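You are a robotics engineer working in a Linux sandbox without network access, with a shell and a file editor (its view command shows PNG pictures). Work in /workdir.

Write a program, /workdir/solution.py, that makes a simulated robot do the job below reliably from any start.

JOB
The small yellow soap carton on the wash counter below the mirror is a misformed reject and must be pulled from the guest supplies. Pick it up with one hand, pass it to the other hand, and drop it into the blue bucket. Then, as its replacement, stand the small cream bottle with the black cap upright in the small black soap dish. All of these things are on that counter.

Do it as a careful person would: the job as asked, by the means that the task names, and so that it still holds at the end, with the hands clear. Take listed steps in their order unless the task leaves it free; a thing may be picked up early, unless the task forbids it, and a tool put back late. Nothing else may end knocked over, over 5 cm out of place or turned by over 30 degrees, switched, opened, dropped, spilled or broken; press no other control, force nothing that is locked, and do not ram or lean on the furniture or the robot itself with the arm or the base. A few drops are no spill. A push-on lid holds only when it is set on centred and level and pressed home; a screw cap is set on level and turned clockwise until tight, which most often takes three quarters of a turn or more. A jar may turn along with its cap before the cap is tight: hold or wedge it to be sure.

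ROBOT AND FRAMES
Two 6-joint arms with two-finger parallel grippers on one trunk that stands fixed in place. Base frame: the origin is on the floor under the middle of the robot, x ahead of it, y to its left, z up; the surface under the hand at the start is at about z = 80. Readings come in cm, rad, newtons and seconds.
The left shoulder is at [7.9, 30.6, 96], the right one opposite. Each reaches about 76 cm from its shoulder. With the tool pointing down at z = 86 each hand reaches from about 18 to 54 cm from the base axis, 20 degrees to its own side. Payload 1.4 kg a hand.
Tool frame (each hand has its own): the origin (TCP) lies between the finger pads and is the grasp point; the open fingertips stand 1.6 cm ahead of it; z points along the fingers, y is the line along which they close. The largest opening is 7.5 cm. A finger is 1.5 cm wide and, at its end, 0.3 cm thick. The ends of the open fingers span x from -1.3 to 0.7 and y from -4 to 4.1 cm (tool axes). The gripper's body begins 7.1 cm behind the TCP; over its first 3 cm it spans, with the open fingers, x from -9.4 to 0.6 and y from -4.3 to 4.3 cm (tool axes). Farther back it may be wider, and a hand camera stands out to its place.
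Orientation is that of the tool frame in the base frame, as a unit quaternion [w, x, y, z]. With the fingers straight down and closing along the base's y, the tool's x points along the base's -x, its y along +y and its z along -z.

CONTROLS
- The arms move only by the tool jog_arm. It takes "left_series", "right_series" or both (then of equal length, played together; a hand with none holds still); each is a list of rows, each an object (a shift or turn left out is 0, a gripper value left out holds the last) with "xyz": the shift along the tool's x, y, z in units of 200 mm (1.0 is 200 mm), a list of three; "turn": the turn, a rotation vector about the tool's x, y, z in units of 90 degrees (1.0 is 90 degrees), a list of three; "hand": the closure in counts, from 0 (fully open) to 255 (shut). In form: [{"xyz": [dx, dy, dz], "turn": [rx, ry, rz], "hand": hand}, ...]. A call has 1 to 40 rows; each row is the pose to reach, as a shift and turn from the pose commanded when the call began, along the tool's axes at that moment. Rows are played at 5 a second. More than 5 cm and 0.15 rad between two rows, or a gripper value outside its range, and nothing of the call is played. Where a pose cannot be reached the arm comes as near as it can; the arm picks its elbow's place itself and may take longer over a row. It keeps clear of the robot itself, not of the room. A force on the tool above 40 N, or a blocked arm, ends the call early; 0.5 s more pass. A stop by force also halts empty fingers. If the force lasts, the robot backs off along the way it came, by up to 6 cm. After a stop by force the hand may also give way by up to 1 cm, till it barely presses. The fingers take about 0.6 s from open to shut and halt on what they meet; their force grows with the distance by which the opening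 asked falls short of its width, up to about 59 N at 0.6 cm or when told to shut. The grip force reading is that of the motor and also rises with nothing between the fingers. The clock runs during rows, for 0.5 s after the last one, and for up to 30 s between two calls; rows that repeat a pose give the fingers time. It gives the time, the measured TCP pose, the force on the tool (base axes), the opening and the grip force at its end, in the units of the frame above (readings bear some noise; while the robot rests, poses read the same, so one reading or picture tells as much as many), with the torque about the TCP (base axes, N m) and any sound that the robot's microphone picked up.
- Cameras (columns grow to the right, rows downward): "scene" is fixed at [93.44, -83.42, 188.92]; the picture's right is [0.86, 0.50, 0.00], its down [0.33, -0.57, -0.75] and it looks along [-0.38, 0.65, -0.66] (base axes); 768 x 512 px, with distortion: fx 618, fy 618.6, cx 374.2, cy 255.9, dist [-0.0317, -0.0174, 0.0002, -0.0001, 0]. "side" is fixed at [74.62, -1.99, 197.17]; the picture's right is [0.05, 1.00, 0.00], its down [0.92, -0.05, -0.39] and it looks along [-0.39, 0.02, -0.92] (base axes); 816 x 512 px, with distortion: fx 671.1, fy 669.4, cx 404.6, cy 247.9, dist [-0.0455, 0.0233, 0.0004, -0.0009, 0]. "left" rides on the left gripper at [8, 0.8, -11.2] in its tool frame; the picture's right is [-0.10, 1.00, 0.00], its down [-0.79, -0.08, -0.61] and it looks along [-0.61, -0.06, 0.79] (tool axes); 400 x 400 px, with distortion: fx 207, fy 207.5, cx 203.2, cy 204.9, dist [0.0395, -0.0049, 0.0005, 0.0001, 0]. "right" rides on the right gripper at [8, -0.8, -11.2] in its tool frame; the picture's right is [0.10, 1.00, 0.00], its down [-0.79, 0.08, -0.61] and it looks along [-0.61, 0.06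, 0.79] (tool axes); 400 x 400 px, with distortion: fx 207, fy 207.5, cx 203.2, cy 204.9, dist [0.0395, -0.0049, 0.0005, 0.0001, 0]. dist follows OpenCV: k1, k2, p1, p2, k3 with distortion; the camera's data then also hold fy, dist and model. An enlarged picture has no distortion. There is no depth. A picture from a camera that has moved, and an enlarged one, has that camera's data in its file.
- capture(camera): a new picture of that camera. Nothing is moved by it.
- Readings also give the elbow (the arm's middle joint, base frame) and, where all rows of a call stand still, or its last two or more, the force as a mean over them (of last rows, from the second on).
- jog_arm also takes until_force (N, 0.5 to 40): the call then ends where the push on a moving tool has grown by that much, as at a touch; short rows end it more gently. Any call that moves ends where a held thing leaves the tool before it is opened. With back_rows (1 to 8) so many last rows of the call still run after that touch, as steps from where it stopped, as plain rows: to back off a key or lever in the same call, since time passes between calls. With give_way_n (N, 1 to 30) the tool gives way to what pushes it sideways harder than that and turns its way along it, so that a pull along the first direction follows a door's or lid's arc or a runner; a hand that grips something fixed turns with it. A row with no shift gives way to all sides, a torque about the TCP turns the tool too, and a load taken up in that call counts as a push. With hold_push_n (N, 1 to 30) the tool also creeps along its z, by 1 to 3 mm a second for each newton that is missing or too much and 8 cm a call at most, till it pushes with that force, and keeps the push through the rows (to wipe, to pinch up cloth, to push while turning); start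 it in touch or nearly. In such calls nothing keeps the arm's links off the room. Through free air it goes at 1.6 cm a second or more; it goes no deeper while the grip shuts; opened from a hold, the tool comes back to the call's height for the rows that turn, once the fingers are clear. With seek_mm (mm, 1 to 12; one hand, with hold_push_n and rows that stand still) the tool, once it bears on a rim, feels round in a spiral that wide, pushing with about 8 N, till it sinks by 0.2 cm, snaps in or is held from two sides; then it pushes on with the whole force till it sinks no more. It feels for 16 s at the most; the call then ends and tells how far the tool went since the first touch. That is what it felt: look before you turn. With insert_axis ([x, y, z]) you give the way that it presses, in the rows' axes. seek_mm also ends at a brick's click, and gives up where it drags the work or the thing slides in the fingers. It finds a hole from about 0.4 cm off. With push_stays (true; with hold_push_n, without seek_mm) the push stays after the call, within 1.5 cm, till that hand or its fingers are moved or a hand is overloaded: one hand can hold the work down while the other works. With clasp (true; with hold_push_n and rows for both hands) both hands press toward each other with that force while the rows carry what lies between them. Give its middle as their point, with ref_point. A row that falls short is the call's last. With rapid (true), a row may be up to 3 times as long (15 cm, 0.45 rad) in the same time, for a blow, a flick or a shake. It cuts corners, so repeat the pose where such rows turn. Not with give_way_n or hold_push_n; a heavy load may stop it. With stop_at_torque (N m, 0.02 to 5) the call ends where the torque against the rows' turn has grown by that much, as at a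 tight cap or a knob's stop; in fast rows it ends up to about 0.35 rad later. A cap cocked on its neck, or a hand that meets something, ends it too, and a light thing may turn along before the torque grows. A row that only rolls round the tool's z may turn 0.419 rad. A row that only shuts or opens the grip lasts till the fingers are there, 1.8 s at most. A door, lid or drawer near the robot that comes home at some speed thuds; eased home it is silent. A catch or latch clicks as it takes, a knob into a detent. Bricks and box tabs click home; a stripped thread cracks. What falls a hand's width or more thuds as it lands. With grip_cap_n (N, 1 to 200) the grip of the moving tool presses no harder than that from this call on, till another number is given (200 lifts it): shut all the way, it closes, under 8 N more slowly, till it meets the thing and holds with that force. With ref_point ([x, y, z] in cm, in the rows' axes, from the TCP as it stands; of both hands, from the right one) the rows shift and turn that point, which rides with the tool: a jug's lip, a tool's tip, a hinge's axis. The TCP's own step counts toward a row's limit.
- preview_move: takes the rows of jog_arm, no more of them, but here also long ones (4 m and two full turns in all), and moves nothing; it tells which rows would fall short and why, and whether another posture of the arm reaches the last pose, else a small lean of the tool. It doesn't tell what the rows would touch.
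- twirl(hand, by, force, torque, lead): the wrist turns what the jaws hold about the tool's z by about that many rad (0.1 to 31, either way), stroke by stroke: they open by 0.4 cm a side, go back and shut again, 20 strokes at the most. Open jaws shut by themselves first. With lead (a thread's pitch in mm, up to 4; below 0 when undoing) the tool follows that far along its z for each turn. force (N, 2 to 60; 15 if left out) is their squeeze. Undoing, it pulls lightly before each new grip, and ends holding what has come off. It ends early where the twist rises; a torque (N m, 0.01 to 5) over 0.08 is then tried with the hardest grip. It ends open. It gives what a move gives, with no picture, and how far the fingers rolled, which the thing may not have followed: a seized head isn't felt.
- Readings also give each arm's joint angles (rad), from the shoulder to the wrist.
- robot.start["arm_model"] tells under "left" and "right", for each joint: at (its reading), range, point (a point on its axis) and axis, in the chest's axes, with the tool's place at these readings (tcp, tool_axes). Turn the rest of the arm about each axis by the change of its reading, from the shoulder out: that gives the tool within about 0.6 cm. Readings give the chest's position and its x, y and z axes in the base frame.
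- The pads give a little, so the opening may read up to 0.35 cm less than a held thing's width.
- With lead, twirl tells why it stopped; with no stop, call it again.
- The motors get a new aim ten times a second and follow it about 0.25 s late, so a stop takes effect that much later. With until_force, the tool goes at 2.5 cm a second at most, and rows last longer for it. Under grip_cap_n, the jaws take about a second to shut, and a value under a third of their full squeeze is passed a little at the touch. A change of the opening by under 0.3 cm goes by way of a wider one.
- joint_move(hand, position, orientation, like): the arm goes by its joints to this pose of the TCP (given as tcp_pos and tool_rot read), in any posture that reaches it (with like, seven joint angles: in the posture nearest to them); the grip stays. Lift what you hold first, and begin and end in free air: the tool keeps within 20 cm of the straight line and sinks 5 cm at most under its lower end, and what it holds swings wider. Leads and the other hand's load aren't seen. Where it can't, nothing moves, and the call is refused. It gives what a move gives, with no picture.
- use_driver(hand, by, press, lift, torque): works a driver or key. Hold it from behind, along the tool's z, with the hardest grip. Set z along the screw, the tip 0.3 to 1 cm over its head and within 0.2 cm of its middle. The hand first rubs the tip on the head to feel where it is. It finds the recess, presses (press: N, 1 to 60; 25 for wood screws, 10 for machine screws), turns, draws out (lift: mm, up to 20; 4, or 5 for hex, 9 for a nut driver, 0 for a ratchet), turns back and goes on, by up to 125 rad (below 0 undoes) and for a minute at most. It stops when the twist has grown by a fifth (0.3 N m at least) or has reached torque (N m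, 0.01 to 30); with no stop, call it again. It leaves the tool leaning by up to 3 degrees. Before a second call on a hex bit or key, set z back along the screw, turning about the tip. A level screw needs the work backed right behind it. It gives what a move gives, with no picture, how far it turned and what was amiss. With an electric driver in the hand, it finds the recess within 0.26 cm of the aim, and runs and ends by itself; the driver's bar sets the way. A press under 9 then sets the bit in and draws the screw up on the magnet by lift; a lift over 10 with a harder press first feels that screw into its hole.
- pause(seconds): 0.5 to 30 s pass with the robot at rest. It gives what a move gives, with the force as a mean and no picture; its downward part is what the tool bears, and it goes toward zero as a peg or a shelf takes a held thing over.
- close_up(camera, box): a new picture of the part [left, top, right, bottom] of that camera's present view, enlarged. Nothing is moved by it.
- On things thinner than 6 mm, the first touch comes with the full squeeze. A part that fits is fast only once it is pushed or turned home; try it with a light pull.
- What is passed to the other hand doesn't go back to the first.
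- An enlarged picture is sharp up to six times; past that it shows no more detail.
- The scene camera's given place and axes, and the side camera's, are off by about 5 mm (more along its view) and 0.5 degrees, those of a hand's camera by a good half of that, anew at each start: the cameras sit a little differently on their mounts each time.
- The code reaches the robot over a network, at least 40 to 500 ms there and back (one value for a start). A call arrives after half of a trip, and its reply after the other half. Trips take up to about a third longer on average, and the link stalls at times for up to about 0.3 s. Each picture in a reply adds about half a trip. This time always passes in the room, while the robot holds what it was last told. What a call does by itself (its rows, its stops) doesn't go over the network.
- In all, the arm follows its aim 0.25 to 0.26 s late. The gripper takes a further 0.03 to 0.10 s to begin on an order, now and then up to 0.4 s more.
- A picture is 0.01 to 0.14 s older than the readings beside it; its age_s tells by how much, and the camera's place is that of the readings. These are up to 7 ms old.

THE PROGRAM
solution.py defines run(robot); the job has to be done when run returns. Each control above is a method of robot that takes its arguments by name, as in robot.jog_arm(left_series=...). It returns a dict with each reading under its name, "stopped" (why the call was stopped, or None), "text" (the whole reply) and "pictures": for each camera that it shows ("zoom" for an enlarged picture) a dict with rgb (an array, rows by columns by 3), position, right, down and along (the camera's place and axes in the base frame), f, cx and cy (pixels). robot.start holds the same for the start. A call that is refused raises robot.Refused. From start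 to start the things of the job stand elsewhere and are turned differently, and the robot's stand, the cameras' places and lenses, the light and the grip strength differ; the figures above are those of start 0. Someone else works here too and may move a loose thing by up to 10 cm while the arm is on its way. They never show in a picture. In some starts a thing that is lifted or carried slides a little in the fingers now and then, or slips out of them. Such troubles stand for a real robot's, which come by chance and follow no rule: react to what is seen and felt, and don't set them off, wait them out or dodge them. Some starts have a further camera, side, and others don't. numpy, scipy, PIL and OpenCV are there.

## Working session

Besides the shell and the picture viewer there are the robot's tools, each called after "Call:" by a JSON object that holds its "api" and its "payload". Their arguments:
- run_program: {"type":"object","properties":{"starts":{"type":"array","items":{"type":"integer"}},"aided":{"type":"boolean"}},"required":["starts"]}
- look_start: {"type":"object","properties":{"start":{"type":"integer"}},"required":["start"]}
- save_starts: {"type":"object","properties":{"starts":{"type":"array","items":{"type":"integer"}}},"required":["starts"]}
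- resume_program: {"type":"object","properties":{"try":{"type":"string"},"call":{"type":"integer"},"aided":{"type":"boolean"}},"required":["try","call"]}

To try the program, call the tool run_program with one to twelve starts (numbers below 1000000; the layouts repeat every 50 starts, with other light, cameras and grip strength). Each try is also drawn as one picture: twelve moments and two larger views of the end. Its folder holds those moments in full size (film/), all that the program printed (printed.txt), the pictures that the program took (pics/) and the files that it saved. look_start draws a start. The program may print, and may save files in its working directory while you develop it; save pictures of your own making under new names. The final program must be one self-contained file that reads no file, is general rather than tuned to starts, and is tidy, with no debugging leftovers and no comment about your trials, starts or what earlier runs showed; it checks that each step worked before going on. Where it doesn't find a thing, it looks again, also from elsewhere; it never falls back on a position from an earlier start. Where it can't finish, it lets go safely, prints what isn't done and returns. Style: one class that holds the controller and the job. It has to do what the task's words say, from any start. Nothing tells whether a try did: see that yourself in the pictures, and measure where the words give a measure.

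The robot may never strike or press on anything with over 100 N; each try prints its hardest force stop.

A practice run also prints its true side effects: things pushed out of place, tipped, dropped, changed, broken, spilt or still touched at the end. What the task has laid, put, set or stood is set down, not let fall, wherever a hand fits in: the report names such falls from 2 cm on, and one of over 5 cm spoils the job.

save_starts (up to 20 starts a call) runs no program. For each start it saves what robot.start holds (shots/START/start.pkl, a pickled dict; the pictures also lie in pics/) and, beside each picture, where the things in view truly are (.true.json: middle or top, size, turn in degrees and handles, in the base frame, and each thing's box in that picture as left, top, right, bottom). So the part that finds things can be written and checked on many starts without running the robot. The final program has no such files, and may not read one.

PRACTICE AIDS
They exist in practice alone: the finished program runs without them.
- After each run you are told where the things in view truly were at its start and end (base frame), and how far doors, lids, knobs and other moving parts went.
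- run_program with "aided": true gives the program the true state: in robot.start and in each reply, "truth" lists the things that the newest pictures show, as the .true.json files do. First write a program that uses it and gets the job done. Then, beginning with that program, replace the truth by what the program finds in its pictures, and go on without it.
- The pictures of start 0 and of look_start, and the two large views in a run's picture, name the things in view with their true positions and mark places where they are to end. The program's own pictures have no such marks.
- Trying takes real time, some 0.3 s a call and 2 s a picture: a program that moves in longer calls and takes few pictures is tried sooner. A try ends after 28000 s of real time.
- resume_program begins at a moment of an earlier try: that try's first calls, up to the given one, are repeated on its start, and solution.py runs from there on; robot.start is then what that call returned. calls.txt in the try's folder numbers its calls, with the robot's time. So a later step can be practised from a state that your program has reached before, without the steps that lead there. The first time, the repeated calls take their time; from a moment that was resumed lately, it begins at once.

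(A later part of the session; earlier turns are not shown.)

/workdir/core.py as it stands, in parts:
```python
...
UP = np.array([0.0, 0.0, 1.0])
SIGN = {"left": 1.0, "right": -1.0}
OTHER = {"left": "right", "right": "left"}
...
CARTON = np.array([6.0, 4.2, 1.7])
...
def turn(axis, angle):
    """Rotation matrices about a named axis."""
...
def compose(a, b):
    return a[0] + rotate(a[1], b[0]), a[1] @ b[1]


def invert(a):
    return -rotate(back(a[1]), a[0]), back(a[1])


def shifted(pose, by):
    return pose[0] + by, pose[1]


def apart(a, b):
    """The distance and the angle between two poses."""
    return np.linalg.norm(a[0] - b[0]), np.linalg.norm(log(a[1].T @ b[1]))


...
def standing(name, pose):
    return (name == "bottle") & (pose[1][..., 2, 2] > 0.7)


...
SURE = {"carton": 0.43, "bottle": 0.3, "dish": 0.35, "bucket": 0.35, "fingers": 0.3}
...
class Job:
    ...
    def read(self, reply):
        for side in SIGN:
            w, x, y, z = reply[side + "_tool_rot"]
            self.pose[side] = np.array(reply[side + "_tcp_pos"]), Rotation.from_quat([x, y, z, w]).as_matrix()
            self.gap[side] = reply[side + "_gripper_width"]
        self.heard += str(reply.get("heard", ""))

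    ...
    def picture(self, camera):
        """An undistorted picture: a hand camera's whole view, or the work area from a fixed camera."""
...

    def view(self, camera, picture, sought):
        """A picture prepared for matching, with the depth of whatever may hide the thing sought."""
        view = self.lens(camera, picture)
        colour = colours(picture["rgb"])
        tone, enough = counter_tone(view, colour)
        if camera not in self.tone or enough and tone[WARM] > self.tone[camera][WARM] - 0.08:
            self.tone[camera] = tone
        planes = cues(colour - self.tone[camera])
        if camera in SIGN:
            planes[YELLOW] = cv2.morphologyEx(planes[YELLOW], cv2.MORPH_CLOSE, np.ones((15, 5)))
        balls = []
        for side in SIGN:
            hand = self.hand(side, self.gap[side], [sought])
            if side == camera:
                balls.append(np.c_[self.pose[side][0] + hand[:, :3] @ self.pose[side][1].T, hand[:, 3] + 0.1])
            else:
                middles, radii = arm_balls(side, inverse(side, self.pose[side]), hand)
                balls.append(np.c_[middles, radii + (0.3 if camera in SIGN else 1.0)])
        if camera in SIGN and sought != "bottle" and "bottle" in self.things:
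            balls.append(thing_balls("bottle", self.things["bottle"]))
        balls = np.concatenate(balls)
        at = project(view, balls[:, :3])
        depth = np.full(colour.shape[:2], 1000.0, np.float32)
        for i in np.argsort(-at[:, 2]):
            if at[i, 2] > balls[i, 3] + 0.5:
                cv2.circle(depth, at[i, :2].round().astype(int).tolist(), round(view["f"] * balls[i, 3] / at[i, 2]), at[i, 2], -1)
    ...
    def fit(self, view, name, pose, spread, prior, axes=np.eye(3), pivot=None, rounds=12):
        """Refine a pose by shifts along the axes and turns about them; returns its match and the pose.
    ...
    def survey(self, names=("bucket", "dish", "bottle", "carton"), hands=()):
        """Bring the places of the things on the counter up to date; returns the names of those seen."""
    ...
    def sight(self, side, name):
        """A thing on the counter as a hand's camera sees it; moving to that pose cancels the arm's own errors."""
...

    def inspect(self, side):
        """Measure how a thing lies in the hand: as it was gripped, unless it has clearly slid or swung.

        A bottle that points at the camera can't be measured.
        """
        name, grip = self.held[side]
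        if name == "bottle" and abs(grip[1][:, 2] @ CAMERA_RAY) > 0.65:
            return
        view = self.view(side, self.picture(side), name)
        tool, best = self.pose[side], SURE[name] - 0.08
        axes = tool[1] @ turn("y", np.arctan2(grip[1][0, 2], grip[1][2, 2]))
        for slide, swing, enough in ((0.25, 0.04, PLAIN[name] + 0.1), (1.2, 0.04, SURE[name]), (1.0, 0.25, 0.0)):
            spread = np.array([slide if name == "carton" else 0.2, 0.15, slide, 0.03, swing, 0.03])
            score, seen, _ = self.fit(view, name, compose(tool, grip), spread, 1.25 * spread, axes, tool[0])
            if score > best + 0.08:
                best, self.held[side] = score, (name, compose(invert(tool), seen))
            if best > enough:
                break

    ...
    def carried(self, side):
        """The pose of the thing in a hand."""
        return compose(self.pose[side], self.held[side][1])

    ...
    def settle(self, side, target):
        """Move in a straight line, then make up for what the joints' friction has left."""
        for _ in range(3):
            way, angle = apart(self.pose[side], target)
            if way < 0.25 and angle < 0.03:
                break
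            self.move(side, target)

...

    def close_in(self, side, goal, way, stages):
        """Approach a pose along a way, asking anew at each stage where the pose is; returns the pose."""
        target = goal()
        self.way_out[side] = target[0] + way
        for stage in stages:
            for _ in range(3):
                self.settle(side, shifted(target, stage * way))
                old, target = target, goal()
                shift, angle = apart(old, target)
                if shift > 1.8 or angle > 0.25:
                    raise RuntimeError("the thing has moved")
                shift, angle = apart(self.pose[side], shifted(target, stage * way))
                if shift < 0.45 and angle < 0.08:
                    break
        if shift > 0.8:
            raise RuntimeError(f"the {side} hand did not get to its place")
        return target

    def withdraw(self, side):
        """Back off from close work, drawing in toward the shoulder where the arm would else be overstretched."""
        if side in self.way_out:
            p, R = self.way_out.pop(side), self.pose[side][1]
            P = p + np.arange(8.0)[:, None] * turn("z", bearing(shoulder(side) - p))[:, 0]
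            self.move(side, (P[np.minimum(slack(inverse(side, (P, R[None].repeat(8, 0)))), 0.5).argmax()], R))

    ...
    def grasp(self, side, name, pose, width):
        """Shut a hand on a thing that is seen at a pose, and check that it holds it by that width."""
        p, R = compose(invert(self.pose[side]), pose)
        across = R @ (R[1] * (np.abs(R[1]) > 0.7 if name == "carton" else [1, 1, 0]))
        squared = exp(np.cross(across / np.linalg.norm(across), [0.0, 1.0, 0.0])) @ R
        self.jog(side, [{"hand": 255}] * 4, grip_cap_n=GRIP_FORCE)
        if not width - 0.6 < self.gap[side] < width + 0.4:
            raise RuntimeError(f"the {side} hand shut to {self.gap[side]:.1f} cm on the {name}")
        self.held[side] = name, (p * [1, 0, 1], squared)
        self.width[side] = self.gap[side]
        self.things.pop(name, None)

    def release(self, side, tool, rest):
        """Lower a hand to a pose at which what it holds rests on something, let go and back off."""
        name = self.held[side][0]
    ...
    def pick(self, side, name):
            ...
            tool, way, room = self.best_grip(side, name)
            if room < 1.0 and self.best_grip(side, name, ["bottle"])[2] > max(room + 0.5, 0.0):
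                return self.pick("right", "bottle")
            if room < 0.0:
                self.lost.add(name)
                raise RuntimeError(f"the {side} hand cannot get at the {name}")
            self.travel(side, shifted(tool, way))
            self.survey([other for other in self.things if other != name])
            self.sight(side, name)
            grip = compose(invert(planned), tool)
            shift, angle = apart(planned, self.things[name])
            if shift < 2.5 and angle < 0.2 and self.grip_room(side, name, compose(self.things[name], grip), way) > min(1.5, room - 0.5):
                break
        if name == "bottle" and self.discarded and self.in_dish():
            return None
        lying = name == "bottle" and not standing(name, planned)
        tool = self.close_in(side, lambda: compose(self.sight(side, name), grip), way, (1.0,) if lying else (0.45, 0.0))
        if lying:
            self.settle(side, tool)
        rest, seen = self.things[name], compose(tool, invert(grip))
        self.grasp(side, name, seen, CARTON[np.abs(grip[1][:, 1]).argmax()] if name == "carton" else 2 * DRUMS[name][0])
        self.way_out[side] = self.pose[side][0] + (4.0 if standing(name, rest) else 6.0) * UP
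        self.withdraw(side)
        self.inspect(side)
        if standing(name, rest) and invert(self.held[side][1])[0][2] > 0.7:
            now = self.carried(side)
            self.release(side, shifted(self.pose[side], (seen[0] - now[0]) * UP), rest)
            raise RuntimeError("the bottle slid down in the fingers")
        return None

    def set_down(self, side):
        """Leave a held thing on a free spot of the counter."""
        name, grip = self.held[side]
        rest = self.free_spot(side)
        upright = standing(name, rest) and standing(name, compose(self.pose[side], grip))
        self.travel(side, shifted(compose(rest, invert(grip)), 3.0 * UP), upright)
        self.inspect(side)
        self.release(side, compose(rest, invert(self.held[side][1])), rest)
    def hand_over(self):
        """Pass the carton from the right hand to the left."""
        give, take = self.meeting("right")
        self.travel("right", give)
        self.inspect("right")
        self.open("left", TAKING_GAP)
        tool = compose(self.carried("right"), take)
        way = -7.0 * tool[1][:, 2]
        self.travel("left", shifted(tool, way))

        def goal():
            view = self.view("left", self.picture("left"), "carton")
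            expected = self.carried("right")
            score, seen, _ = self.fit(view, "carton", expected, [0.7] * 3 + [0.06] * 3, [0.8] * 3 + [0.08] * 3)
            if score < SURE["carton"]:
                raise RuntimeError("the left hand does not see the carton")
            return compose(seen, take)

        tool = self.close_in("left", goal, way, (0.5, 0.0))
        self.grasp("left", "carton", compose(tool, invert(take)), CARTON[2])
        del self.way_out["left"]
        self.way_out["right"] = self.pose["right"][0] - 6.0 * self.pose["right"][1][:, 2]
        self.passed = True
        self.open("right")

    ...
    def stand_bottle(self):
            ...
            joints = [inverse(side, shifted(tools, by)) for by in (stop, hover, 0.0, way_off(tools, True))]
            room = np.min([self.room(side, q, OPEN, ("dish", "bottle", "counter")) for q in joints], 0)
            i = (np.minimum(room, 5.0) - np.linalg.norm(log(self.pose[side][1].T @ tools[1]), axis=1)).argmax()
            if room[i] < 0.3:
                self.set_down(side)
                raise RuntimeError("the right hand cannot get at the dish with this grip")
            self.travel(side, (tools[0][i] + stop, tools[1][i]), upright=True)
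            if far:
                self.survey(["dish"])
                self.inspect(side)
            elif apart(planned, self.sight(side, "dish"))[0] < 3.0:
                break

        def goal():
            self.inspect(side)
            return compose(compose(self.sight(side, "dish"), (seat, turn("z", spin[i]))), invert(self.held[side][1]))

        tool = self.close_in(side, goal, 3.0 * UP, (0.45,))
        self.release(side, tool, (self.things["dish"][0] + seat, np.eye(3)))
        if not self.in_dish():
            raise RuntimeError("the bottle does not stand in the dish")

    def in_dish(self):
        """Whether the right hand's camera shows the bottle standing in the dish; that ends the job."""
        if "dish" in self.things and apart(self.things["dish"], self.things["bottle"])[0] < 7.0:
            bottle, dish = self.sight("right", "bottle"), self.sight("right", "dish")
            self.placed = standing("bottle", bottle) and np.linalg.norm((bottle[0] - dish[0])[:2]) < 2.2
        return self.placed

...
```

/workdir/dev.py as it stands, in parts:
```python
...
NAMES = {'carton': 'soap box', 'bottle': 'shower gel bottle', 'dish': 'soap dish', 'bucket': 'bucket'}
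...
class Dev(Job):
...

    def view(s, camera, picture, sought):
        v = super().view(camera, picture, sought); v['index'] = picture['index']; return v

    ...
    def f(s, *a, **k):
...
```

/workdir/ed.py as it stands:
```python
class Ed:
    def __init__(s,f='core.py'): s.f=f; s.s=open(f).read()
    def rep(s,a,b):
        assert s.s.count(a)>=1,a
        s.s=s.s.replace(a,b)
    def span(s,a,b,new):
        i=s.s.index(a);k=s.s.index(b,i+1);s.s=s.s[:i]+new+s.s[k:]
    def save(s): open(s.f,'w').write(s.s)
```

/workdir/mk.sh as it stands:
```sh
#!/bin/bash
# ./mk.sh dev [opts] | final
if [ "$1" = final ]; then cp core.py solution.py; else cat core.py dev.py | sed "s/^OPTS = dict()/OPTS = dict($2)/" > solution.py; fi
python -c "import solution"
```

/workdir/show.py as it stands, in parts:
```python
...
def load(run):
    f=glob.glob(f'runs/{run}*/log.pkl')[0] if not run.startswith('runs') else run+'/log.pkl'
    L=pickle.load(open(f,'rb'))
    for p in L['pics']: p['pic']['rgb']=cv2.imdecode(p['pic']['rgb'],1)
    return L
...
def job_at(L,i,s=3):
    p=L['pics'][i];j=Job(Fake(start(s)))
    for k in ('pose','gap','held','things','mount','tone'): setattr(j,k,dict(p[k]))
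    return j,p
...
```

View /workdir/v/m1.png

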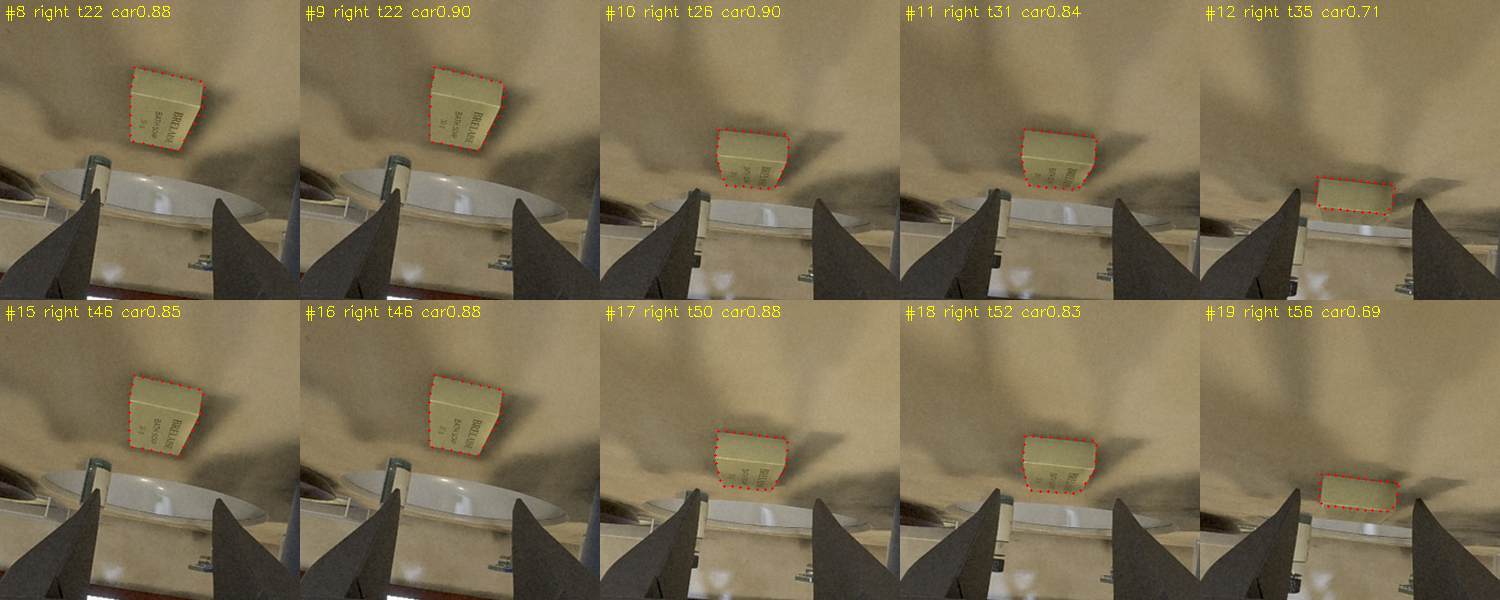

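```bash
cd /workdir && export OMP_NUM_THREADS=1 OPENBLAS_NUM_THREADS=1 MALLOC_TRIM_THRESHOLD_=1000000000 MALLOC_MMAP_THRESHOLD_=1000000000 && cp core.py core_v3.py && python - <<'E'
from ed import *
e=Ed()
e.rep('''    def view(self, camera, picture, sought):
        """A picture prepared for matching, with the depth of whatever may hide the thing sought."""
''','''    def view(self, camera, picture, sought, astray=0.0):
        """A picture prepared for matching, with the depth of whatever may hide the thing sought.

        The other arm is taken to be astray by so much from where it is read.
        """
''')
e.rep('balls.append(np.c_[middles, radii + (0.3','balls.append(np.c_[middles + astray, radii + (0.3')
e.rep('''    def inspect(self''','''    def track(self, side, picture, name, pose, scale=1.0):
        """The match and the pose of a thing in a hand's picture, close to a pose at which it was seen before."""
        other = OTHER[side]
        view = self.view(side, picture, name, pose[0] - self.carried(other)[0] if other in self.held else 0.0)
        spread = scale * np.repeat([0.4, 0.025], 3)
        return self.fit(view, name, pose, spread, 1.3 * spread)[:2]

    def inspect(self''')
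e.span('    def close_in(','    def withdraw(','''    def close_in(self, side, name, seen, grip, way, stages):
        """Bring a hand along a way to a grip in a thing's frame, looking again at each stage; returns the thing's pose."""
        self.way_out[side] = compose(seen, grip)[0] + way
        for stage in stages:
            for _ in range(3):
                self.settle(side, shifted(compose(seen, grip), stage * way))
                old, (score, seen) = seen, self.track(side, self.picture(side), name, seen)
                if score < SURE[name] - 0.03 or apart(old, seen)[0] > 2.0:
                    self.lost.add(name)
                    raise RuntimeError(f"the {side} hand does not see the {name} where it was")
                shift, angle = apart(self.pose[side], shifted(compose(seen, grip), stage * way))
                if shift < 0.45 and angle < 0.08:
                    break
        if shift > 0.8:
            raise RuntimeError(f"the {side} hand did not get to its place")
        return seen

''')
e.rep('''        self.things.pop(name, None)

    def release''','''        self.things.pop(name, None)
        self.lost.discard(name)

    def release''')
e.rep('''            self.sight(side, name)
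            grip = compose(invert(planned), tool)''','''            seen = self.sight(side, name)
            grip = compose(invert(planned), tool)''')
e.span('        lying = name == "bottle"','        self.grasp(side, name, seen','''        rest = self.things[name]
        lying = name == "bottle" and not standing(name, rest)
        seen = self.close_in(side, name, seen, grip, way, (1.0,) if lying else (0.45, 0.0))
        if lying:
            self.settle(side, compose(seen, grip))
''')
e.span('''
        def goal():
            view = self.view("left"''','''        del self.way_out["left"]''','''        picture = self.picture("left")
        guesses = [shifted(self.carried("right"), k * tool[1][:, 1]) for k in (0.0, -2.0, 2.0, -4.0, 4.0)]
        _, seen = max((self.track("left", picture, "carton", guess, 2.0) for guess in guesses), key=lambda result: result[0])
        score, seen = self.track("left", picture, "carton", seen)
        if score < SURE["carton"]:
            raise RuntimeError("the left hand does not see the carton")
        self.grasp("left", "carton", self.close_in("left", "carton", seen, take, way, (1.0, 0.5, 0.0)), CARTON[2])
''')
e.span('''            if far:
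                self.survey(["dish"])''','''        if not self.in_dish():''','''            self.inspect(side)
            if far:
                self.survey(["dish"])
            else:
                seen = self.sight(side, "dish")
                if apart(planned, seen)[0] < 3.0:
                    break
        else:
            raise RuntimeError("the dish is not where it was")
        rest = seat, turn("z", spin[i])
        seen = self.close_in(side, "dish", seen, compose(rest, invert(self.held[side][1])), 3.0 * UP, (0.45,))
        self.inspect(side)
        self.release(side, compose(compose(seen, rest), invert(self.held[side][1])), (self.things["dish"][0] + seat, np.eye(3)))
''')
e.save()
e=Ed('dev.py')
e.rep('''def view(s, camera, picture, sought):
        v = super().view(camera, picture, sought);''','''def view(s, camera, picture, sought, *a):
        v = super().view(camera, picture, sought, *a);''')
e.save()
E
cat > t_trk.py <<'E'
"""offline: replay close-in picture sequences with track"""
from show import *
import os
from multiprocessing import Pool
def one(run):
    L=load('runs/'+run);out=[];P=L['pics'];seq=None
    for i,p in enumerate(P):
        cam=p['cam'];F=[f for f in L['fits'] if f['index']==i]
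        if cam not in SIGN or not F: 
            seq=None;continue
        j,p=job_at(L,i);n=F[0]['name'];f=max(F,key=lambda f:f['score'])
        if n=='fingers' or (cam in j.held and j.held[cam][0]==n): continue
        T=[t for t in p['truth'] or [] if t['name']==NAMES[n] and 'centre' in t]
        if seq and seq[0]==(cam,n) and p['t']-seq[2]<8.5:
            sc,seen=j.track(cam,p['pic'],n,seq[1]);d=apart(seen,f['pose']);m=apart(seen,seq[1])
            out.append((cam,n,sc,f['score'],d[0],m[0],np.degrees(m[1]),f'{run} #{i}'))
        elif cam=='left' and 'right' in j.held:
            g=[shifted(j.carried('right'),k*j.pose['left'][1][:,1]) for k in (0,-2,2,-4,4)]
            _,seen=max((j.track(cam,p['pic'],n,x,2.0) for x in g),key=lambda r:r[0]);sc,seen=j.track(cam,p['pic'],n,seen)
            m=apart(seen,g[0]);out.append((cam,'first',sc,f['score'],apart(seen,f['pose'])[0],m[0],np.degrees(m[1]),f'{run} #{i}'))
        else: seen=f['pose']
        seq=((cam,n),seen,p['t'])
    return out
if __name__=='__main__':
    runs=sorted(r for r in os.listdir('runs') if any(r.startswith(a) for a in sys.argv[1].split(',')))
    with Pool(2) as pool: R=[x for o in pool.map(one,runs,1) for x in o]
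    for key in sorted({r[:2] for r in R}):
        A=np.array([r[2:7] for r in R if r[:2]==key]);print(key,len(A),'score new/old, diff to old, step cm, step deg: min',A.min(0),'med',np.median(A,0),'max',A.max(0))
    for r in R:
        if r[2]<SURE.get(r[1],.43)+.05 or (r[4]>.7 and '012_start14' not in r[7]): print(r[7],r[:2],np.array(r[2:7]))
E
time python t_trk.py 009,011,012
```

```text
('left', 'carton') 75 score new/old, diff to old, step cm, step deg: min [0.57 0.44 0.02 0.03 0.24] med [0.86 0.78 0.26 0.26 1.18] max [0.93 0.97 2.17 0.92 6.61]
('left', 'first') 30 score new/old, diff to old, step cm, step deg: min [ 0.4  -0.02  0.03  0.58  1.15] med [0.83 0.71 0.64 2.43 6.37] max [ 0.91  0.93  4.63  4.26 12.98]
('right', 'bottle') 79 score new/old, diff to old, step cm, step deg: min [0.41 0.4  0.   0.   0.1 ] med [0.63 0.57 0.11 0.27 0.64] max [0.81 0.78 1.38 0.64 2.24]
('right', 'carton') 121 score new/old, diff to old, step cm, step deg: min [-0.18  0.    0.    0.01  0.07] med [0.89 0.89 0.04 0.18 1.05] max [0.98 0.98 8.16 0.78 8.58]
('right', 'dish') 42 score new/old, diff to old, step cm, step deg: min [0.42 0.42 0.01 0.01 0.1 ] med [0.68 0.68 0.04 0.09 0.7 ] max [0.79 0.79 0.56 0.67 2.51]
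009_start1 #23 ('right', 'carton') [-0.07  0.87  8.02  0.53  0.34]
009_start6 #16 ('left', 'first') [0.84 0.69 0.97 2.46 6.89]
009_start6 #17 ('left', 'carton') [0.82 0.68 1.1  0.19 0.77]
009_start7 #22 ('left', 'carton') [0.77 0.57 1.05 0.34 0.67]
009_start7 #26 ('left', 'carton') [0.9  0.62 1.77 0.31 0.78]
009_start7 #27 ('left', 'carton') [0.84 0.67 2.04 0.28 0.91]
009_start7 #40 ('right', 'bottle') [0.71 0.47 1.38 0.49 0.27]
009_start7 #42 ('right', 'bottle') [0.74 0.44 1.3  0.12 0.37]
009_start7 #44 ('right', 'bottle') [0.59 0.41 0.95 0.39 0.84]
009_start7 #45 ('right', 'bottle') [0.66 0.42 0.77 0.19 0.42]
009_start8 #17 ('left', 'carton') [0.87 0.69 1.49 0.47 0.73]
009_start8 #18 ('left', 'carton') [0.9  0.79 0.97 0.26 1.84]
009_start8 #19 ('left', 'carton') [0.85 0.69 2.17 0.3  1.9 ]
009_start8 #20 ('left', 'carton') [0.87 0.56 1.87 0.11 0.97]
009_start8 #21 ('left', 'carton') [0.85 0.61 2.11 0.21 1.71]
009_start8 #22 ('left', 'carton') [0.86 0.56 1.81 0.27 0.28]
009_start9 #34 ('right', 'bottle') [0.52 0.45 0.89 0.27 1.18]
009_start9 #36 ('right', 'bottle') [0.5  0.45 0.81 0.04 0.29]
011_start10 #14 ('right', 'carton') [-0.18  0.68  8.16  0.16  0.07]
011_start11 #29 ('left', 'carton') [0.86 0.61 1.03 0.22 0.48]
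011_start11 #31 ('left', 'carton') [0.89 0.59 1.18 0.29 0.73]
012_start14 #32 ('left', 'first') [ 0.4  -0.02  4.48  3.92  7.04]
012_start16 #12 ('right', 'carton') [0.62 0.71 4.   0.4  0.51]
012_start16 #19 ('right', 'carton') [0.68 0.69 3.95 0.19 1.25]
012_start16 #26 ('right', 'carton') [0.63 0.72 3.86 0.15 1.63]
012_start16 #33 ('right', 'carton') [0.66 0.67 4.39 0.19 1.44]
012_start16 #40 ('right', 'carton') [0.65 0.73 4.02 0.26 1.05]
012_start16 #49 ('right', 'carton') [0.62 0.66 4.52 0.49 1.09]
012_start16 #56 ('right', 'carton') [0.6  0.72 4.18 0.24 2.18]
012_start16 #63 ('right', 'carton') [0.6  0.72 2.36 0.28 1.15]
012_start16 #76 ('left', 'carton') [0.57 0.78 0.85 0.75 4.12]
012_start17 #10 ('right', 'carton') [0.   0.   0.07 0.06 0.12]
012_start17 #32 ('right', 'bottle') [0.68 0.68 0.75 0.1  1.26]
012_start18 #31 ('right', 'bottle') [0.42 0.45 0.8  0.16 1.37]
real	0m46.124s
user	1m25.692s
sys	0m0.899s
```

```bash
cd /workdir; ./mk.sh dev noside=1
```

```text
(no output)
```

Call:
{"api": "run_program", "payload": {"starts": [14,16,18,0,3,7], "aided": true}}

```text
start 14: the program ran to its end; ended at 256 s after 128 calls; force stops 0; side effects: none; picture: runs/013_start14/film.png
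truly, at the start (base frame, cm): soap box middle [44.9, -14.8, 80.8], turned -96.0 degrees; bucket middle [55.6, 16.5, 93.2], turned 86.0 degrees; shower gel bottle middle [58.8, -13.2, 84.5], turned -15.0 degrees; soap dish top [54.2, -29.1, 80.5], turned 87.0 degrees; soap dish middle [54.2, -29.1, 80.8], turned 87.0 degrees; bottle cap middle [58.8, -13.2, 88.6], turned -15.0 degrees; towel ring middle [36.0, -45.0, 67.0], turned to 0.0 degrees (shut 0.0, open 100.0); bucket handle middle [68.8, 15.6, 103.8], turned to 93.0 degrees (shut 93.0, open -93.0)
truly, at the end (base frame, cm): soap box middle [52.7, 22.3, 82.5], turned -48.0 degrees; bucket middle [55.6, 16.5, 93.2], turned 86.0 degrees; shower gel bottle middle [54.5, -29.2, 85.0], turned -16.0 degrees; soap dish top [54.2, -29.1, 80.5], turned 87.0 degrees; bottle cap middle [54.5, -29.2, 89.1], turned -16.0 degrees; soap dish middle [54.2, -29.1, 80.8], turned 87.0 degrees; towel ring middle [36.0, -45.0, 67.0], turned to 0.0 degrees (shut 0.0, open 100.0)
truly, parts that move: towel ring turns from 0 (shut) to 100 (open) degrees: 0 at the start, 0 to 0 on the way, 0 at the end; bucket handle turns from 93 (shut) to -93 (open) degrees: 93 at the start, 93 to 93 on the way, 93 at the end; right cupboard door turns from 0 (shut) to 100 (open) degrees: 0 at the start, 0 to 0 on the way, 0 at the end
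Setback: the left hand does not see the carton where it was
Setback: the left hand does not see the carton where it was
Setback: the left hand does not see the carton where it was
END 255.7 passed True discarded True placed True pics 57

start 16: the program ran to its end; ended at 171 s after 81 calls; force stops 0; side effects: none; picture: runs/013_start16/film.png
truly, at the start (base frame, cm): soap box middle [49.9, 1.5, 80.8], turned 0.0 degrees; bucket middle [51.4, 26.2, 93.2], turned -102.0 degrees; shower gel bottle middle [62.2, -4.5, 84.5], turned 144.0 degrees; soap dish top [45.1, -20.9, 80.5], turned 168.0 degrees; soap dish middle [45.1, -20.9, 80.8], turned 168.0 degrees; bucket handle middle [38.4, 28.8, 103.8], turned to 93.0 degrees (shut 93.0, open -93.0); towel ring middle [31.0, -40.0, 67.0], turned to 0.0 degrees (shut 0.0, open 100.0); bottle cap middle [62.2, -4.5, 88.6], turned 144.0 degrees; round tray middle [79.2, -34.5, 81.5], turned -90.0 degrees
truly, at the end (base frame, cm): soap box middle [53.2, 21.0, 82.5], turned -42.0 degrees; bucket middle [51.4, 26.2, 93.2], turned -101.0 degrees; shower gel bottle middle [44.8, -21.0, 85.0], turned 145.0 degrees; soap dish top [45.1, -20.9, 80.5], turned 168.0 degrees; bucket handle middle [38.4, 28.8, 103.8], turned to 93.0 degrees (shut 93.0, open -93.0); bottle cap middle [44.8, -21.0, 89.1], turned 145.0 degrees; soap dish middle [45.1, -20.9, 80.8], turned 168.0 degrees; towel ring middle [31.0, -40.0, 67.0], turned to 0.0 degrees (shut 0.0, open 100.0)
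truly, parts that move: bucket handle turns from 93 (shut) to -93 (open) degrees: 93 at the start, 93 to 93 on the way, 93 at the end; towel ring turns from 0 (shut) to 100 (open) degrees: 0 at the start, 0 to 0 on the way, 0 at the end; basin stopper slides from 0 (shut) to 13 (open) mm: 13 at the start, 13 to 13 on the way, 13 at the end
END 170.6 passed True discarded True placed True pics 38

start 18: the program ran to its end; ended at 184 s after 91 calls; force stops 0; side effects: none; picture: runs/013_start18/film.png
truly, at the start (base frame, cm): soap box middle [52.7, -0.4, 80.8], turned 115.0 degrees; bucket middle [58.1, 19.4, 93.2], turned 2.0 degrees; shower gel bottle middle [60.5, -2.5, 84.5], turned 3.0 degrees; soap dish top [58.8, -21.7, 80.5], turned -149.0 degrees; soap dish middle [58.8, -21.7, 80.8], turned -149.0 degrees; towel ring middle [41.0, -45.0, 67.0], turned to 0.0 degrees (shut 0.0, open 100.0); bottle cap middle [60.5, -2.5, 88.6], turned 3.0 degrees; bucket handle middle [58.5, 6.1, 103.8], turned to 93.0 degrees (shut 93.0, open -93.0)
truly, at the end (base frame, cm): soap box middle [57.9, 19.8, 82.5], turned -173.0 degrees; bucket middle [58.1, 19.4, 93.2], turned 2.0 degrees; shower gel bottle middle [59.3, -21.4, 85.0], turned 4.0 degrees; soap dish top [58.8, -21.7, 80.5], turned -150.0 degrees; bottle cap middle [59.3, -21.4, 89.1], turned 4.0 degrees; soap dish middle [58.8, -21.7, 80.8], turned -150.0 degrees; towel ring middle [41.0, -45.0, 67.0], turned to 0.0 degrees (shut 0.0, open 100.0)
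truly, parts that move: towel ring turns from 0 (shut) to 100 (open) degrees: 0 at the start, 0 to 0 on the way, 0 at the end; bucket handle turns from 93 (shut) to -93 (open) degrees: 93 at the start, 93 to 93 on the way, 93 at the end
END 184.2 passed True discarded True placed True pics 40

start 0: the program ran to its end; ended at 315 s after 148 calls; force stops 0; side effects: none; picture: runs/013_start0/film.png
truly, at the start (base frame, cm): soap box middle [46.9, -5.3, 80.8], turned -72.0 degrees; bucket middle [49.9, 17.9, 93.2], turned -179.0 degrees; shower gel bottle middle [53.0, -12.6, 84.5], turned -174.0 degrees; soap dish top [47.6, -28.8, 80.5], turned 114.0 degrees; soap dish middle [47.6, -28.8, 80.8], turned 114.0 degrees; bucket handle middle [49.6, 31.2, 103.8], turned to 93.0 degrees (shut 93.0, open -93.0); bottle cap middle [53.0, -12.6, 88.6], turned -174.0 degrees; towel ring middle [31.0, -45.0, 67.0], turned to 0.0 degrees (shut 0.0, open 100.0); squeegee middle [70.3, 51.8, 81.2], turned 90.0 degrees; top drawer middle [58.2, 45.2, 58.0], slid to 0.0 (shut 0.0, open 38.0); cleaning cloth middle [78.6, -39.5, 81.8], its own corners [[77.1, -31.4, 80.7], [78.5, -43.7, 81.4], [78.6, -38.8, 83.1], [78.0, -34.6, 80.9]], 35% lying open; round tray middle [79.2, -39.5, 81.5], turned -90.0 degrees; sponge middle [79.0, 44.0, 81.6]
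truly, at the end (base frame, cm): soap box middle [49.4, 15.6, 82.5], turned -30.0 degrees; bucket middle [49.9, 17.9, 93.2], turned -179.0 degrees; shower gel bottle middle [46.8, -27.8, 85.0], turned 70.0 degrees; soap dish top [47.6, -28.8, 80.5], turned 114.0 degrees; bottle cap middle [46.8, -27.8, 89.1], turned 70.0 degrees; bucket handle middle [49.6, 31.2, 103.8], turned to 93.0 degrees (shut 93.0, open -93.0); soap dish middle [47.6, -28.8, 80.8], turned 114.0 degrees; towel ring middle [31.0, -45.0, 67.0], turned to 0.0 degrees (shut 0.0, open 100.0)
truly, parts that move: bucket handle turns from 93 (shut) to -93 (open) degrees: 93 at the start, 93 to 93 on the way, 93 at the end; towel ring turns from 0 (shut) to 100 (open) degrees: 0 at the start, 0 to 0 on the way, 0 at the end; top drawer slides from 0 (shut) to 380 (open) mm: 0 at the start, 0 to 0 on the way, 0 at the end; right cupboard door turns from 0 (shut) to 100 (open) degrees: 0 at the start, 0 to 0 on the way, 0 at the end
Setback: the carton slipped out of the right hand
Setback: the right hand shut to 4.1 cm on the bottle
END 314.8 passed True discarded True placed True pics 65

start 3: the program ran to its end; ended at 165 s after 76 calls; force stops 0; side effects: none; picture: runs/013_start3/film.png
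truly, at the start (base frame, cm): soap box middle [54.3, -8.9, 80.8], turned 91.0 degrees; bucket middle [60.6, 20.2, 93.2], turned 84.0 degrees; shower gel bottle middle [64.1, -0.6, 84.5], turned -107.0 degrees; soap dish top [57.2, -34.2, 80.5], turned -59.0 degrees; soap dish middle [57.2, -34.2, 80.8], turned -59.0 degrees; towel ring middle [36.0, -45.0, 67.0], turned to 0.0 degrees (shut 0.0, open 100.0); bottle cap middle [64.1, -0.6, 88.6], turned -107.0 degrees
truly, at the end (base frame, cm): soap box middle [67.0, 21.3, 81.2], turned -1.0 degrees; bucket middle [60.6, 20.2, 93.2], turned 84.0 degrees; shower gel bottle middle [57.3, -34.9, 85.0], turned -114.0 degrees; soap dish top [57.2, -34.2, 80.5], turned -59.0 degrees; bottle cap middle [57.3, -34.9, 89.1], turned -114.0 degrees; soap dish middle [57.2, -34.2, 80.8], turned -59.0 degrees; towel ring middle [36.0, -45.0, 67.0], turned to 0.0 degrees (shut 0.0, open 100.0)
truly, parts that move: towel ring turns from 0 (shut) to 100 (open) degrees: 0 at the start, 0 to 0 on the way, 0 at the end; bucket handle turns from 93 (shut) to -93 (open) degrees: 93 at the start, 93 to 93 on the way, 93 at the end; right cupboard door turns from 0 (shut) to 100 (open) degrees: 0 at the start, 0 to 0 on the way, 0 at the end; basin stopper slides from 0 (shut) to 13 (open) mm: 13 at the start, 13 to 13 on the way, 13 at the end
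END 165.0 passed True discarded True placed True pics 37

start 7: the program ran to its end; ended at 343 s after 142 calls; force stops 0; side effects: none; picture: runs/013_start7/film.png
truly, at the start (base frame, cm): soap box middle [43.1, 1.7, 80.8], turned -106.0 degrees; bucket middle [53.6, 21.7, 93.2], turned -87.0 degrees; shower gel bottle middle [61.3, -8.6, 84.5], turned -23.0 degrees; soap dish top [48.0, -26.2, 80.5], turned -108.0 degrees; soap dish middle [48.0, -26.2, 80.8], turned -108.0 degrees; bucket handle middle [40.3, 21.1, 103.8], turned to 93.0 degrees (shut 93.0, open -93.0); towel ring middle [31.0, -40.0, 67.0], turned to 0.0 degrees (shut 0.0, open 100.0); bottle cap middle [61.3, -8.6, 88.6], turned -23.0 degrees; squeegee middle [70.3, 56.8, 81.2], turned 90.0 degrees; top drawer middle [58.2, 50.2, 58.0], slid to 0.0 (shut 0.0, open 38.0); cleaning cloth middle [78.6, -34.5, 81.8], its own corners [[77.1, -26.4, 80.7], [78.5, -38.7, 81.4], [78.6, -33.8, 83.1], [78.0, -29.6, 80.9]], 35% lying open; round tray middle [79.2, -34.5, 81.5], turned -90.0 degrees; sponge middle [79.0, 49.0, 81.6]
truly, at the end (base frame, cm): soap box middle [47.2, 20.0, 82.5], turned -7.0 degrees; bucket middle [53.5, 21.7, 93.2], turned -87.0 degrees; shower gel bottle middle [48.2, -26.2, 85.0], turned -16.0 degrees; soap dish top [48.0, -26.2, 80.5], turned -108.0 degrees; bottle cap middle [48.2, -26.2, 89.1], turned -16.0 degrees; bucket handle middle [40.3, 21.1, 103.8], turned to 93.0 degrees (shut 93.0, open -93.0); soap dish middle [48.0, -26.2, 80.8], turned -108.0 degrees; towel ring middle [31.0, -40.0, 67.0], turned to 0.0 degrees (shut 0.0, open 100.0)
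truly, parts that move: bucket handle turns from 93 (shut) to -93 (open) degrees: 93 at the start, 93 to 93 on the way, 93 at the end; towel ring turns from 0 (shut) to 100 (open) degrees: 0 at the start, 0 to 0 on the way, 0 at the end; top drawer slides from 0 (shut) to 380 (open) mm: 0 at the start, 0 to 0 on the way, 0 at the end; right cupboard door turns from 0 (shut) to 100 (open) degrees: 0 at the start, 0 to 0 on the way, 0 at the end; basin stopper slides from 0 (shut) to 13 (open) mm: 13 at the start, 13 to 13 on the way, 13 at the end
Setback: the right hand does not see the carton where it was
Setback: the right hand does not see the bottle where it was
Setback: the right hand does not see the bottle where it was
Setback: the bottle slid down in the fingers
END 342.6 passed True discarded True placed True pics 68
```

```bash
cd /workdir; ./mk.sh final; grep -B4 "!!" runs/013_start14/trace.txt | cut -c1-130; echo; grep -B7 -A1 "!!" runs/013_start0/trace.txt | cut -c1-130; echo; grep -B5 "!!" runs/013_start7/trace.txt | cut -c1-130
```

```text
  61.0   move left at [41.98 -6.65 95.38] off [-0.08 -0.05  0.09] 0.4 F [ 2.8 -2.7 -2.6]
  61.0   fit #16 left carton 0.41 [ 46.88 -10.8   93.25] err [-1.12  0.8   4.25] swing [-0.5  0.2 -0. ]
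  63.0   move left at [44.17 -8.01 94.63] off [-0.05  0.05  0.16] 0.5 F [-4.3  1.9  0.6]
  63.0   fit #17 left carton 0.39 [ 46.53 -10.68  92.94] err [-1.47  0.92  3.94] swing [ 0.2 -0.3 -0. ]
  63.0 !! the left hand does not see the carton where it was
--
  92.7   move left at [45.53 -9.57 93.82] off [ 0.   -0.04 -0.04] 0.3 F [-2.5  0.2  2.9]
  92.7   fit #24 left carton 0.40 [ 48.49 -12.03  92.71] err [-0.51  1.27  4.01] swing [ 0.5 -0.  -0. ]
  94.8   move left at [45.99 -9.2  93.97] off [ 0.   -0.   -0.07] 0.3 F [-0.4 -0.6 -0.8]
  94.8   fit #25 left carton 0.38 [ 47.92 -12.35  92.66] err [-1.08  0.85  4.06] swing [-0.1 -0.  -0. ]
  94.8 !! the left hand does not see the carton where it was
--
 117.2 close_in left carton (array([ 49.89, -11.09,  93.52]), 'z', array([ 0.03, -0.21,  0.98])) (array([1.4, 0. , 0. ]), 'z', arr
 119.8   move left at [43.71 -6.98 94.06] off [-0.03  0.03 -0.61] 0.9 F [-0.7  0.1 -2.1]
 121.7   move left at [43.85 -6.99 94.83] off [0.11 0.02 0.16] 0.2 F [ 0.2 -1.9 -2.3]
 121.7   fit #28 left carton 0.72 [ 47.38 -11.85  92.98] err [-1.52 -0.55  3.58] swing [-0.2 -0.1  0. ]
 121.7 !! the left hand does not see the carton where it was

  50.7   fit #13 right carton 0.28 [46.71 -5.04 85.68] err [0.11 0.86 1.88] swing [-2.9 -1.3  0.1]
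  50.7   fit #13 right carton 0.28 [46.63 -4.92 85.36] err [0.03 0.98 1.56] swing [-0.1  0.1 -0. ]
  50.7   fit #13 right carton 0.90 [46.07 -3.54 85.41] err [-0.53  2.36  1.61] swing [-39.2 -17.4   1.3]
  50.7   grip [-0.17 -0.01  3.8 ] [   1. -122.   -2.] true [-0.    0.41  3.67] tilt 45
  50.7 hand_over
  50.7 travel right (array([ 45.68, -23.67,  90.07]), 'z', array([ 0.34,  0.89, -0.32]))
  57.1   reply stopped in row 15 (right hand): the held thing left the tool; the commanded pose is now the measured one thud 7.51 
  57.1 !! the carton slipped out of the right hand
  57.1 open right 7.5
--
  90.8   move right at [ 53.65 -15.1   84.74] off [ 0.2   0.06 -0.11] 0.3 F [ 4.9  0.3 -0.2]
  90.8   fit #20 right bottle 0.68 [ 53.09 -11.56  84.35] err [ 0.09  1.14 -0.15] swing [-0.5 -0.3  0. ]
  93.4   move right at [ 52.93 -11.65  84.04] off [-0.21  0.11  0.18] 0.3 F [5.6 0.2 0. ]
  95.1   move right at [ 53.08 -11.85  84.22] off [-0.06 -0.09  0.36] 0.3 F [-6.4 -1.  -0.9]
  96.9   move right at [ 53.4  -11.65  83.93] off [0.26 0.11 0.07] 0.6 F [-2.9 -0.7  1.1]
  96.9   fit #21 right bottle 0.61 [ 53.28 -11.76  84.37] err [ 0.28  0.94 -0.13] swing [-1.1 -0.9 -0. ]
  96.9 grasp right bottle (array([ 53.28, -11.76,  84.37]), 'z', array([-0.05,  0.04,  1.  ])) 3.1
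 100.6 !! the right hand shut to 4.1 cm on the bottle
 100.6 open right 7.5

  28.1   detect #10 right carton 0.94 [43.07  3.54 82.56] err [-0.03  1.84  1.76] swing [ 2.7 -4.  -0. ]
  28.1 close_in right carton (array([43.59,  3.89, 82.68]), 'z', array([-0.07, -0.05,  1.  ])) (array([-1.81,  0.  ,  0.91]), 'z',
  31.7   move right at [42.74  1.98 86.4 ] off [-0.39 -0.1   0.01] 0.6 F [ 0.  -0.1  1.5]
  33.7   move right at [43.18  2.1  86.26] off [ 0.05  0.02 -0.13] 0.2 F [-3.9 -1.3  1. ]
  33.7   fit #11 right carton 0.00 [43.59  3.89 82.68] err [-0.31  9.69  1.88] swing [-0.  0. -0.]
  33.7 !! the right hand does not see the carton where it was
--
 152.8   gap {'left': 7.47, 'right': 7.5}
 152.8 travel right (array([52.88, -7.59, 86.65]), 'z', array([ 0.67, -0.12, -0.74]))
 160.4   detect #33 scene bucket 0.73 [53.25 21.53 93.3 ] err [-0.25 -0.17  0.1 ] swing [0. 0. 0.]
 160.4   detect #33 scene dish 0.18 [ 47.65 -26.4   80.8 ] err [-0.35 -0.2   0.  ] swing [0. 0. 0.]
 160.4   detect #34 right bottle 0.08 [ 61.92 -10.11  84.98] err [ 0.62 -1.51  0.48] swing [ 0.5 -0.6  0. ]
 160.4 !! the right hand does not see the bottle where it was
--
 168.4   gap {'left': 7.47, 'right': 7.5}
 168.4 travel right (array([52.88, -7.61, 86.65]), 'z', array([ 0.67, -0.12, -0.74]))
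 185.2   detect #37 scene bucket 0.71 [53.26 21.41 93.3 ] err [-0.24 -0.29  0.1 ] swing [0. 0. 0.]
 185.2   detect #37 scene dish 0.16 [ 47.5  -26.74  80.8 ] err [-0.5  -0.54  0.  ] swing [0. 0. 0.]
 185.2   detect #38 right bottle 0.25 [ 53.61 -10.83  83.77] err [-7.69 -2.23 -0.73] swing [ 0.3 -0.9  0. ]
 185.2 !! the right hand does not see the bottle where it was
--
 242.7 release right (array([60.98, -7.54, 88.96]), 'z', array([ 0.69, -0.  , -0.72])) (array([61.69, -7.28, 86.66]), 'z', array([
 246.1   move right at [61.35 -7.58 88.76] off [ 0.37 -0.04  0.3 ] 1.0 F [4.6 2.1 1.7]
 246.1 open right
 247.5   gap {'left': 7.47, 'right': 7.5}
 251.5   move right at [53.18 -7.39 91.45] off [-0.17  0.19  0.19] 0.3 F [5.4 3.1 0.4]
 251.5 !! the bottle slid down in the fingers
```

Call:
{"api": "run_program", "payload": {"starts": [54,55]}}

```text
start 54: the program ran to its end; ended at 265 s after 121 calls; force stops 0; side effects: none; picture: runs/014_start54/film.png
truly, at the start (base frame, cm): soap box middle [43.8, -12.1, 80.8], turned -143.0 degrees; bucket middle [58.0, 16.3, 93.2], turned 178.0 degrees; shower gel bottle middle [60.9, -10.3, 84.5], turned 27.0 degrees; soap dish top [56.8, -33.6, 80.5], turned -75.0 degrees; soap dish middle [56.8, -33.6, 80.8], turned -75.0 degrees; towel ring middle [36.0, -45.0, 67.0], turned to 0.0 degrees (shut 0.0, open 100.0); bottle cap middle [60.9, -10.3, 88.6], turned 27.0 degrees; bucket handle middle [58.4, 29.6, 103.8], turned to 93.0 degrees (shut 93.0, open -93.0)
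truly, at the end (base frame, cm): soap box middle [54.5, 19.6, 82.5], turned -56.0 degrees; bucket middle [58.0, 16.3, 93.2], turned 178.0 degrees; shower gel bottle middle [55.8, -33.5, 85.0], turned 28.0 degrees; soap dish top [56.8, -33.6, 80.5], turned -76.0 degrees; bottle cap middle [55.8, -33.5, 89.1], turned 28.0 degrees; soap dish middle [56.8, -33.6, 80.8], turned -76.0 degrees; bucket handle middle [58.4, 29.6, 103.8], turned to 93.0 degrees (shut 93.0, open -93.0); towel ring middle [36.0, -45.0, 67.0], turned to 0.0 degrees (shut 0.0, open 100.0)
truly, parts that move: towel ring turns from 0 (shut) to 100 (open) degrees: 0 at the start, 0 to 0 on the way, 0 at the end; bucket handle turns from 93 (shut) to -93 (open) degrees: 93 at the start, 93 to 93 on the way, 93 at the end; right cupboard door turns from 0 (shut) to 100 (open) degrees: 0 at the start, 0 to 0 on the way, 0 at the end
Setback: the right hand does not see the carton where it was
Setback: the carton slipped out of the right hand

start 55: the program ran to its end; ended at 171 s after 87 calls; force stops 0; side effects: none; picture: runs/014_start55/film.png
truly, at the start (base frame, cm): soap box middle [54.4, -4.4, 80.8], turned 51.0 degrees; bucket middle [54.5, 24.1, 93.2], turned -17.0 degrees; shower gel bottle middle [50.0, 2.4, 84.5], turned -76.0 degrees; soap dish top [58.8, -19.3, 80.5], turned 78.0 degrees; soap dish middle [58.8, -19.3, 80.8], turned 78.0 degrees; towel ring middle [36.0, -40.0, 67.0], turned to 0.0 degrees (shut 0.0, open 100.0); bottle cap middle [50.0, 2.4, 88.6], turned -76.0 degrees; bucket handle middle [50.7, 11.4, 103.8], turned to 93.0 degrees (shut 93.0, open -93.0); squeegee middle [75.3, 56.8, 81.2], turned 90.0 degrees; top drawer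 middle [63.2, 50.2, 58.0], slid to 0.0 (shut 0.0, open 38.0); cleaning cloth middle [83.6, -34.5, 81.8], its own corners [[82.1, -26.4, 80.7], [83.5, -38.7, 81.4], [83.6, -33.8, 83.1], [83.0, -29.6, 80.9]], 35% lying open
truly, at the end (base frame, cm): soap box middle [57.4, 23.4, 82.5], turned -15.0 degrees; bucket middle [54.5, 24.1, 93.2], turned -17.0 degrees; shower gel bottle middle [59.1, -19.6, 85.0], turned -88.0 degrees; soap dish top [58.8, -19.3, 80.5], turned 78.0 degrees; bottle cap middle [59.1, -19.6, 89.1], turned -88.0 degrees; soap dish middle [58.8, -19.3, 80.8], turned 78.0 degrees; towel ring middle [36.0, -40.0, 67.0], turned to 0.0 degrees (shut 0.0, open 100.0); bucket handle middle [50.7, 11.4, 103.8], turned to 93.0 degrees (shut 93.0, open -93.0)
truly, parts that move: towel ring turns from 0 (shut) to 100 (open) degrees: 0 at the start, 0 to 0 on the way, 0 at the end; bucket handle turns from 93 (shut) to -93 (open) degrees: 93 at the start, 93 to 93 on the way, 93 at the end; top drawer slides from 0 (shut) to 380 (open) mm: 0 at the start, 0 to 0 on the way, 0 at the end; right cupboard door turns from 0 (shut) to 100 (open) degrees: 0 at the start, 0 to 0 on the way, 0 at the end
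```

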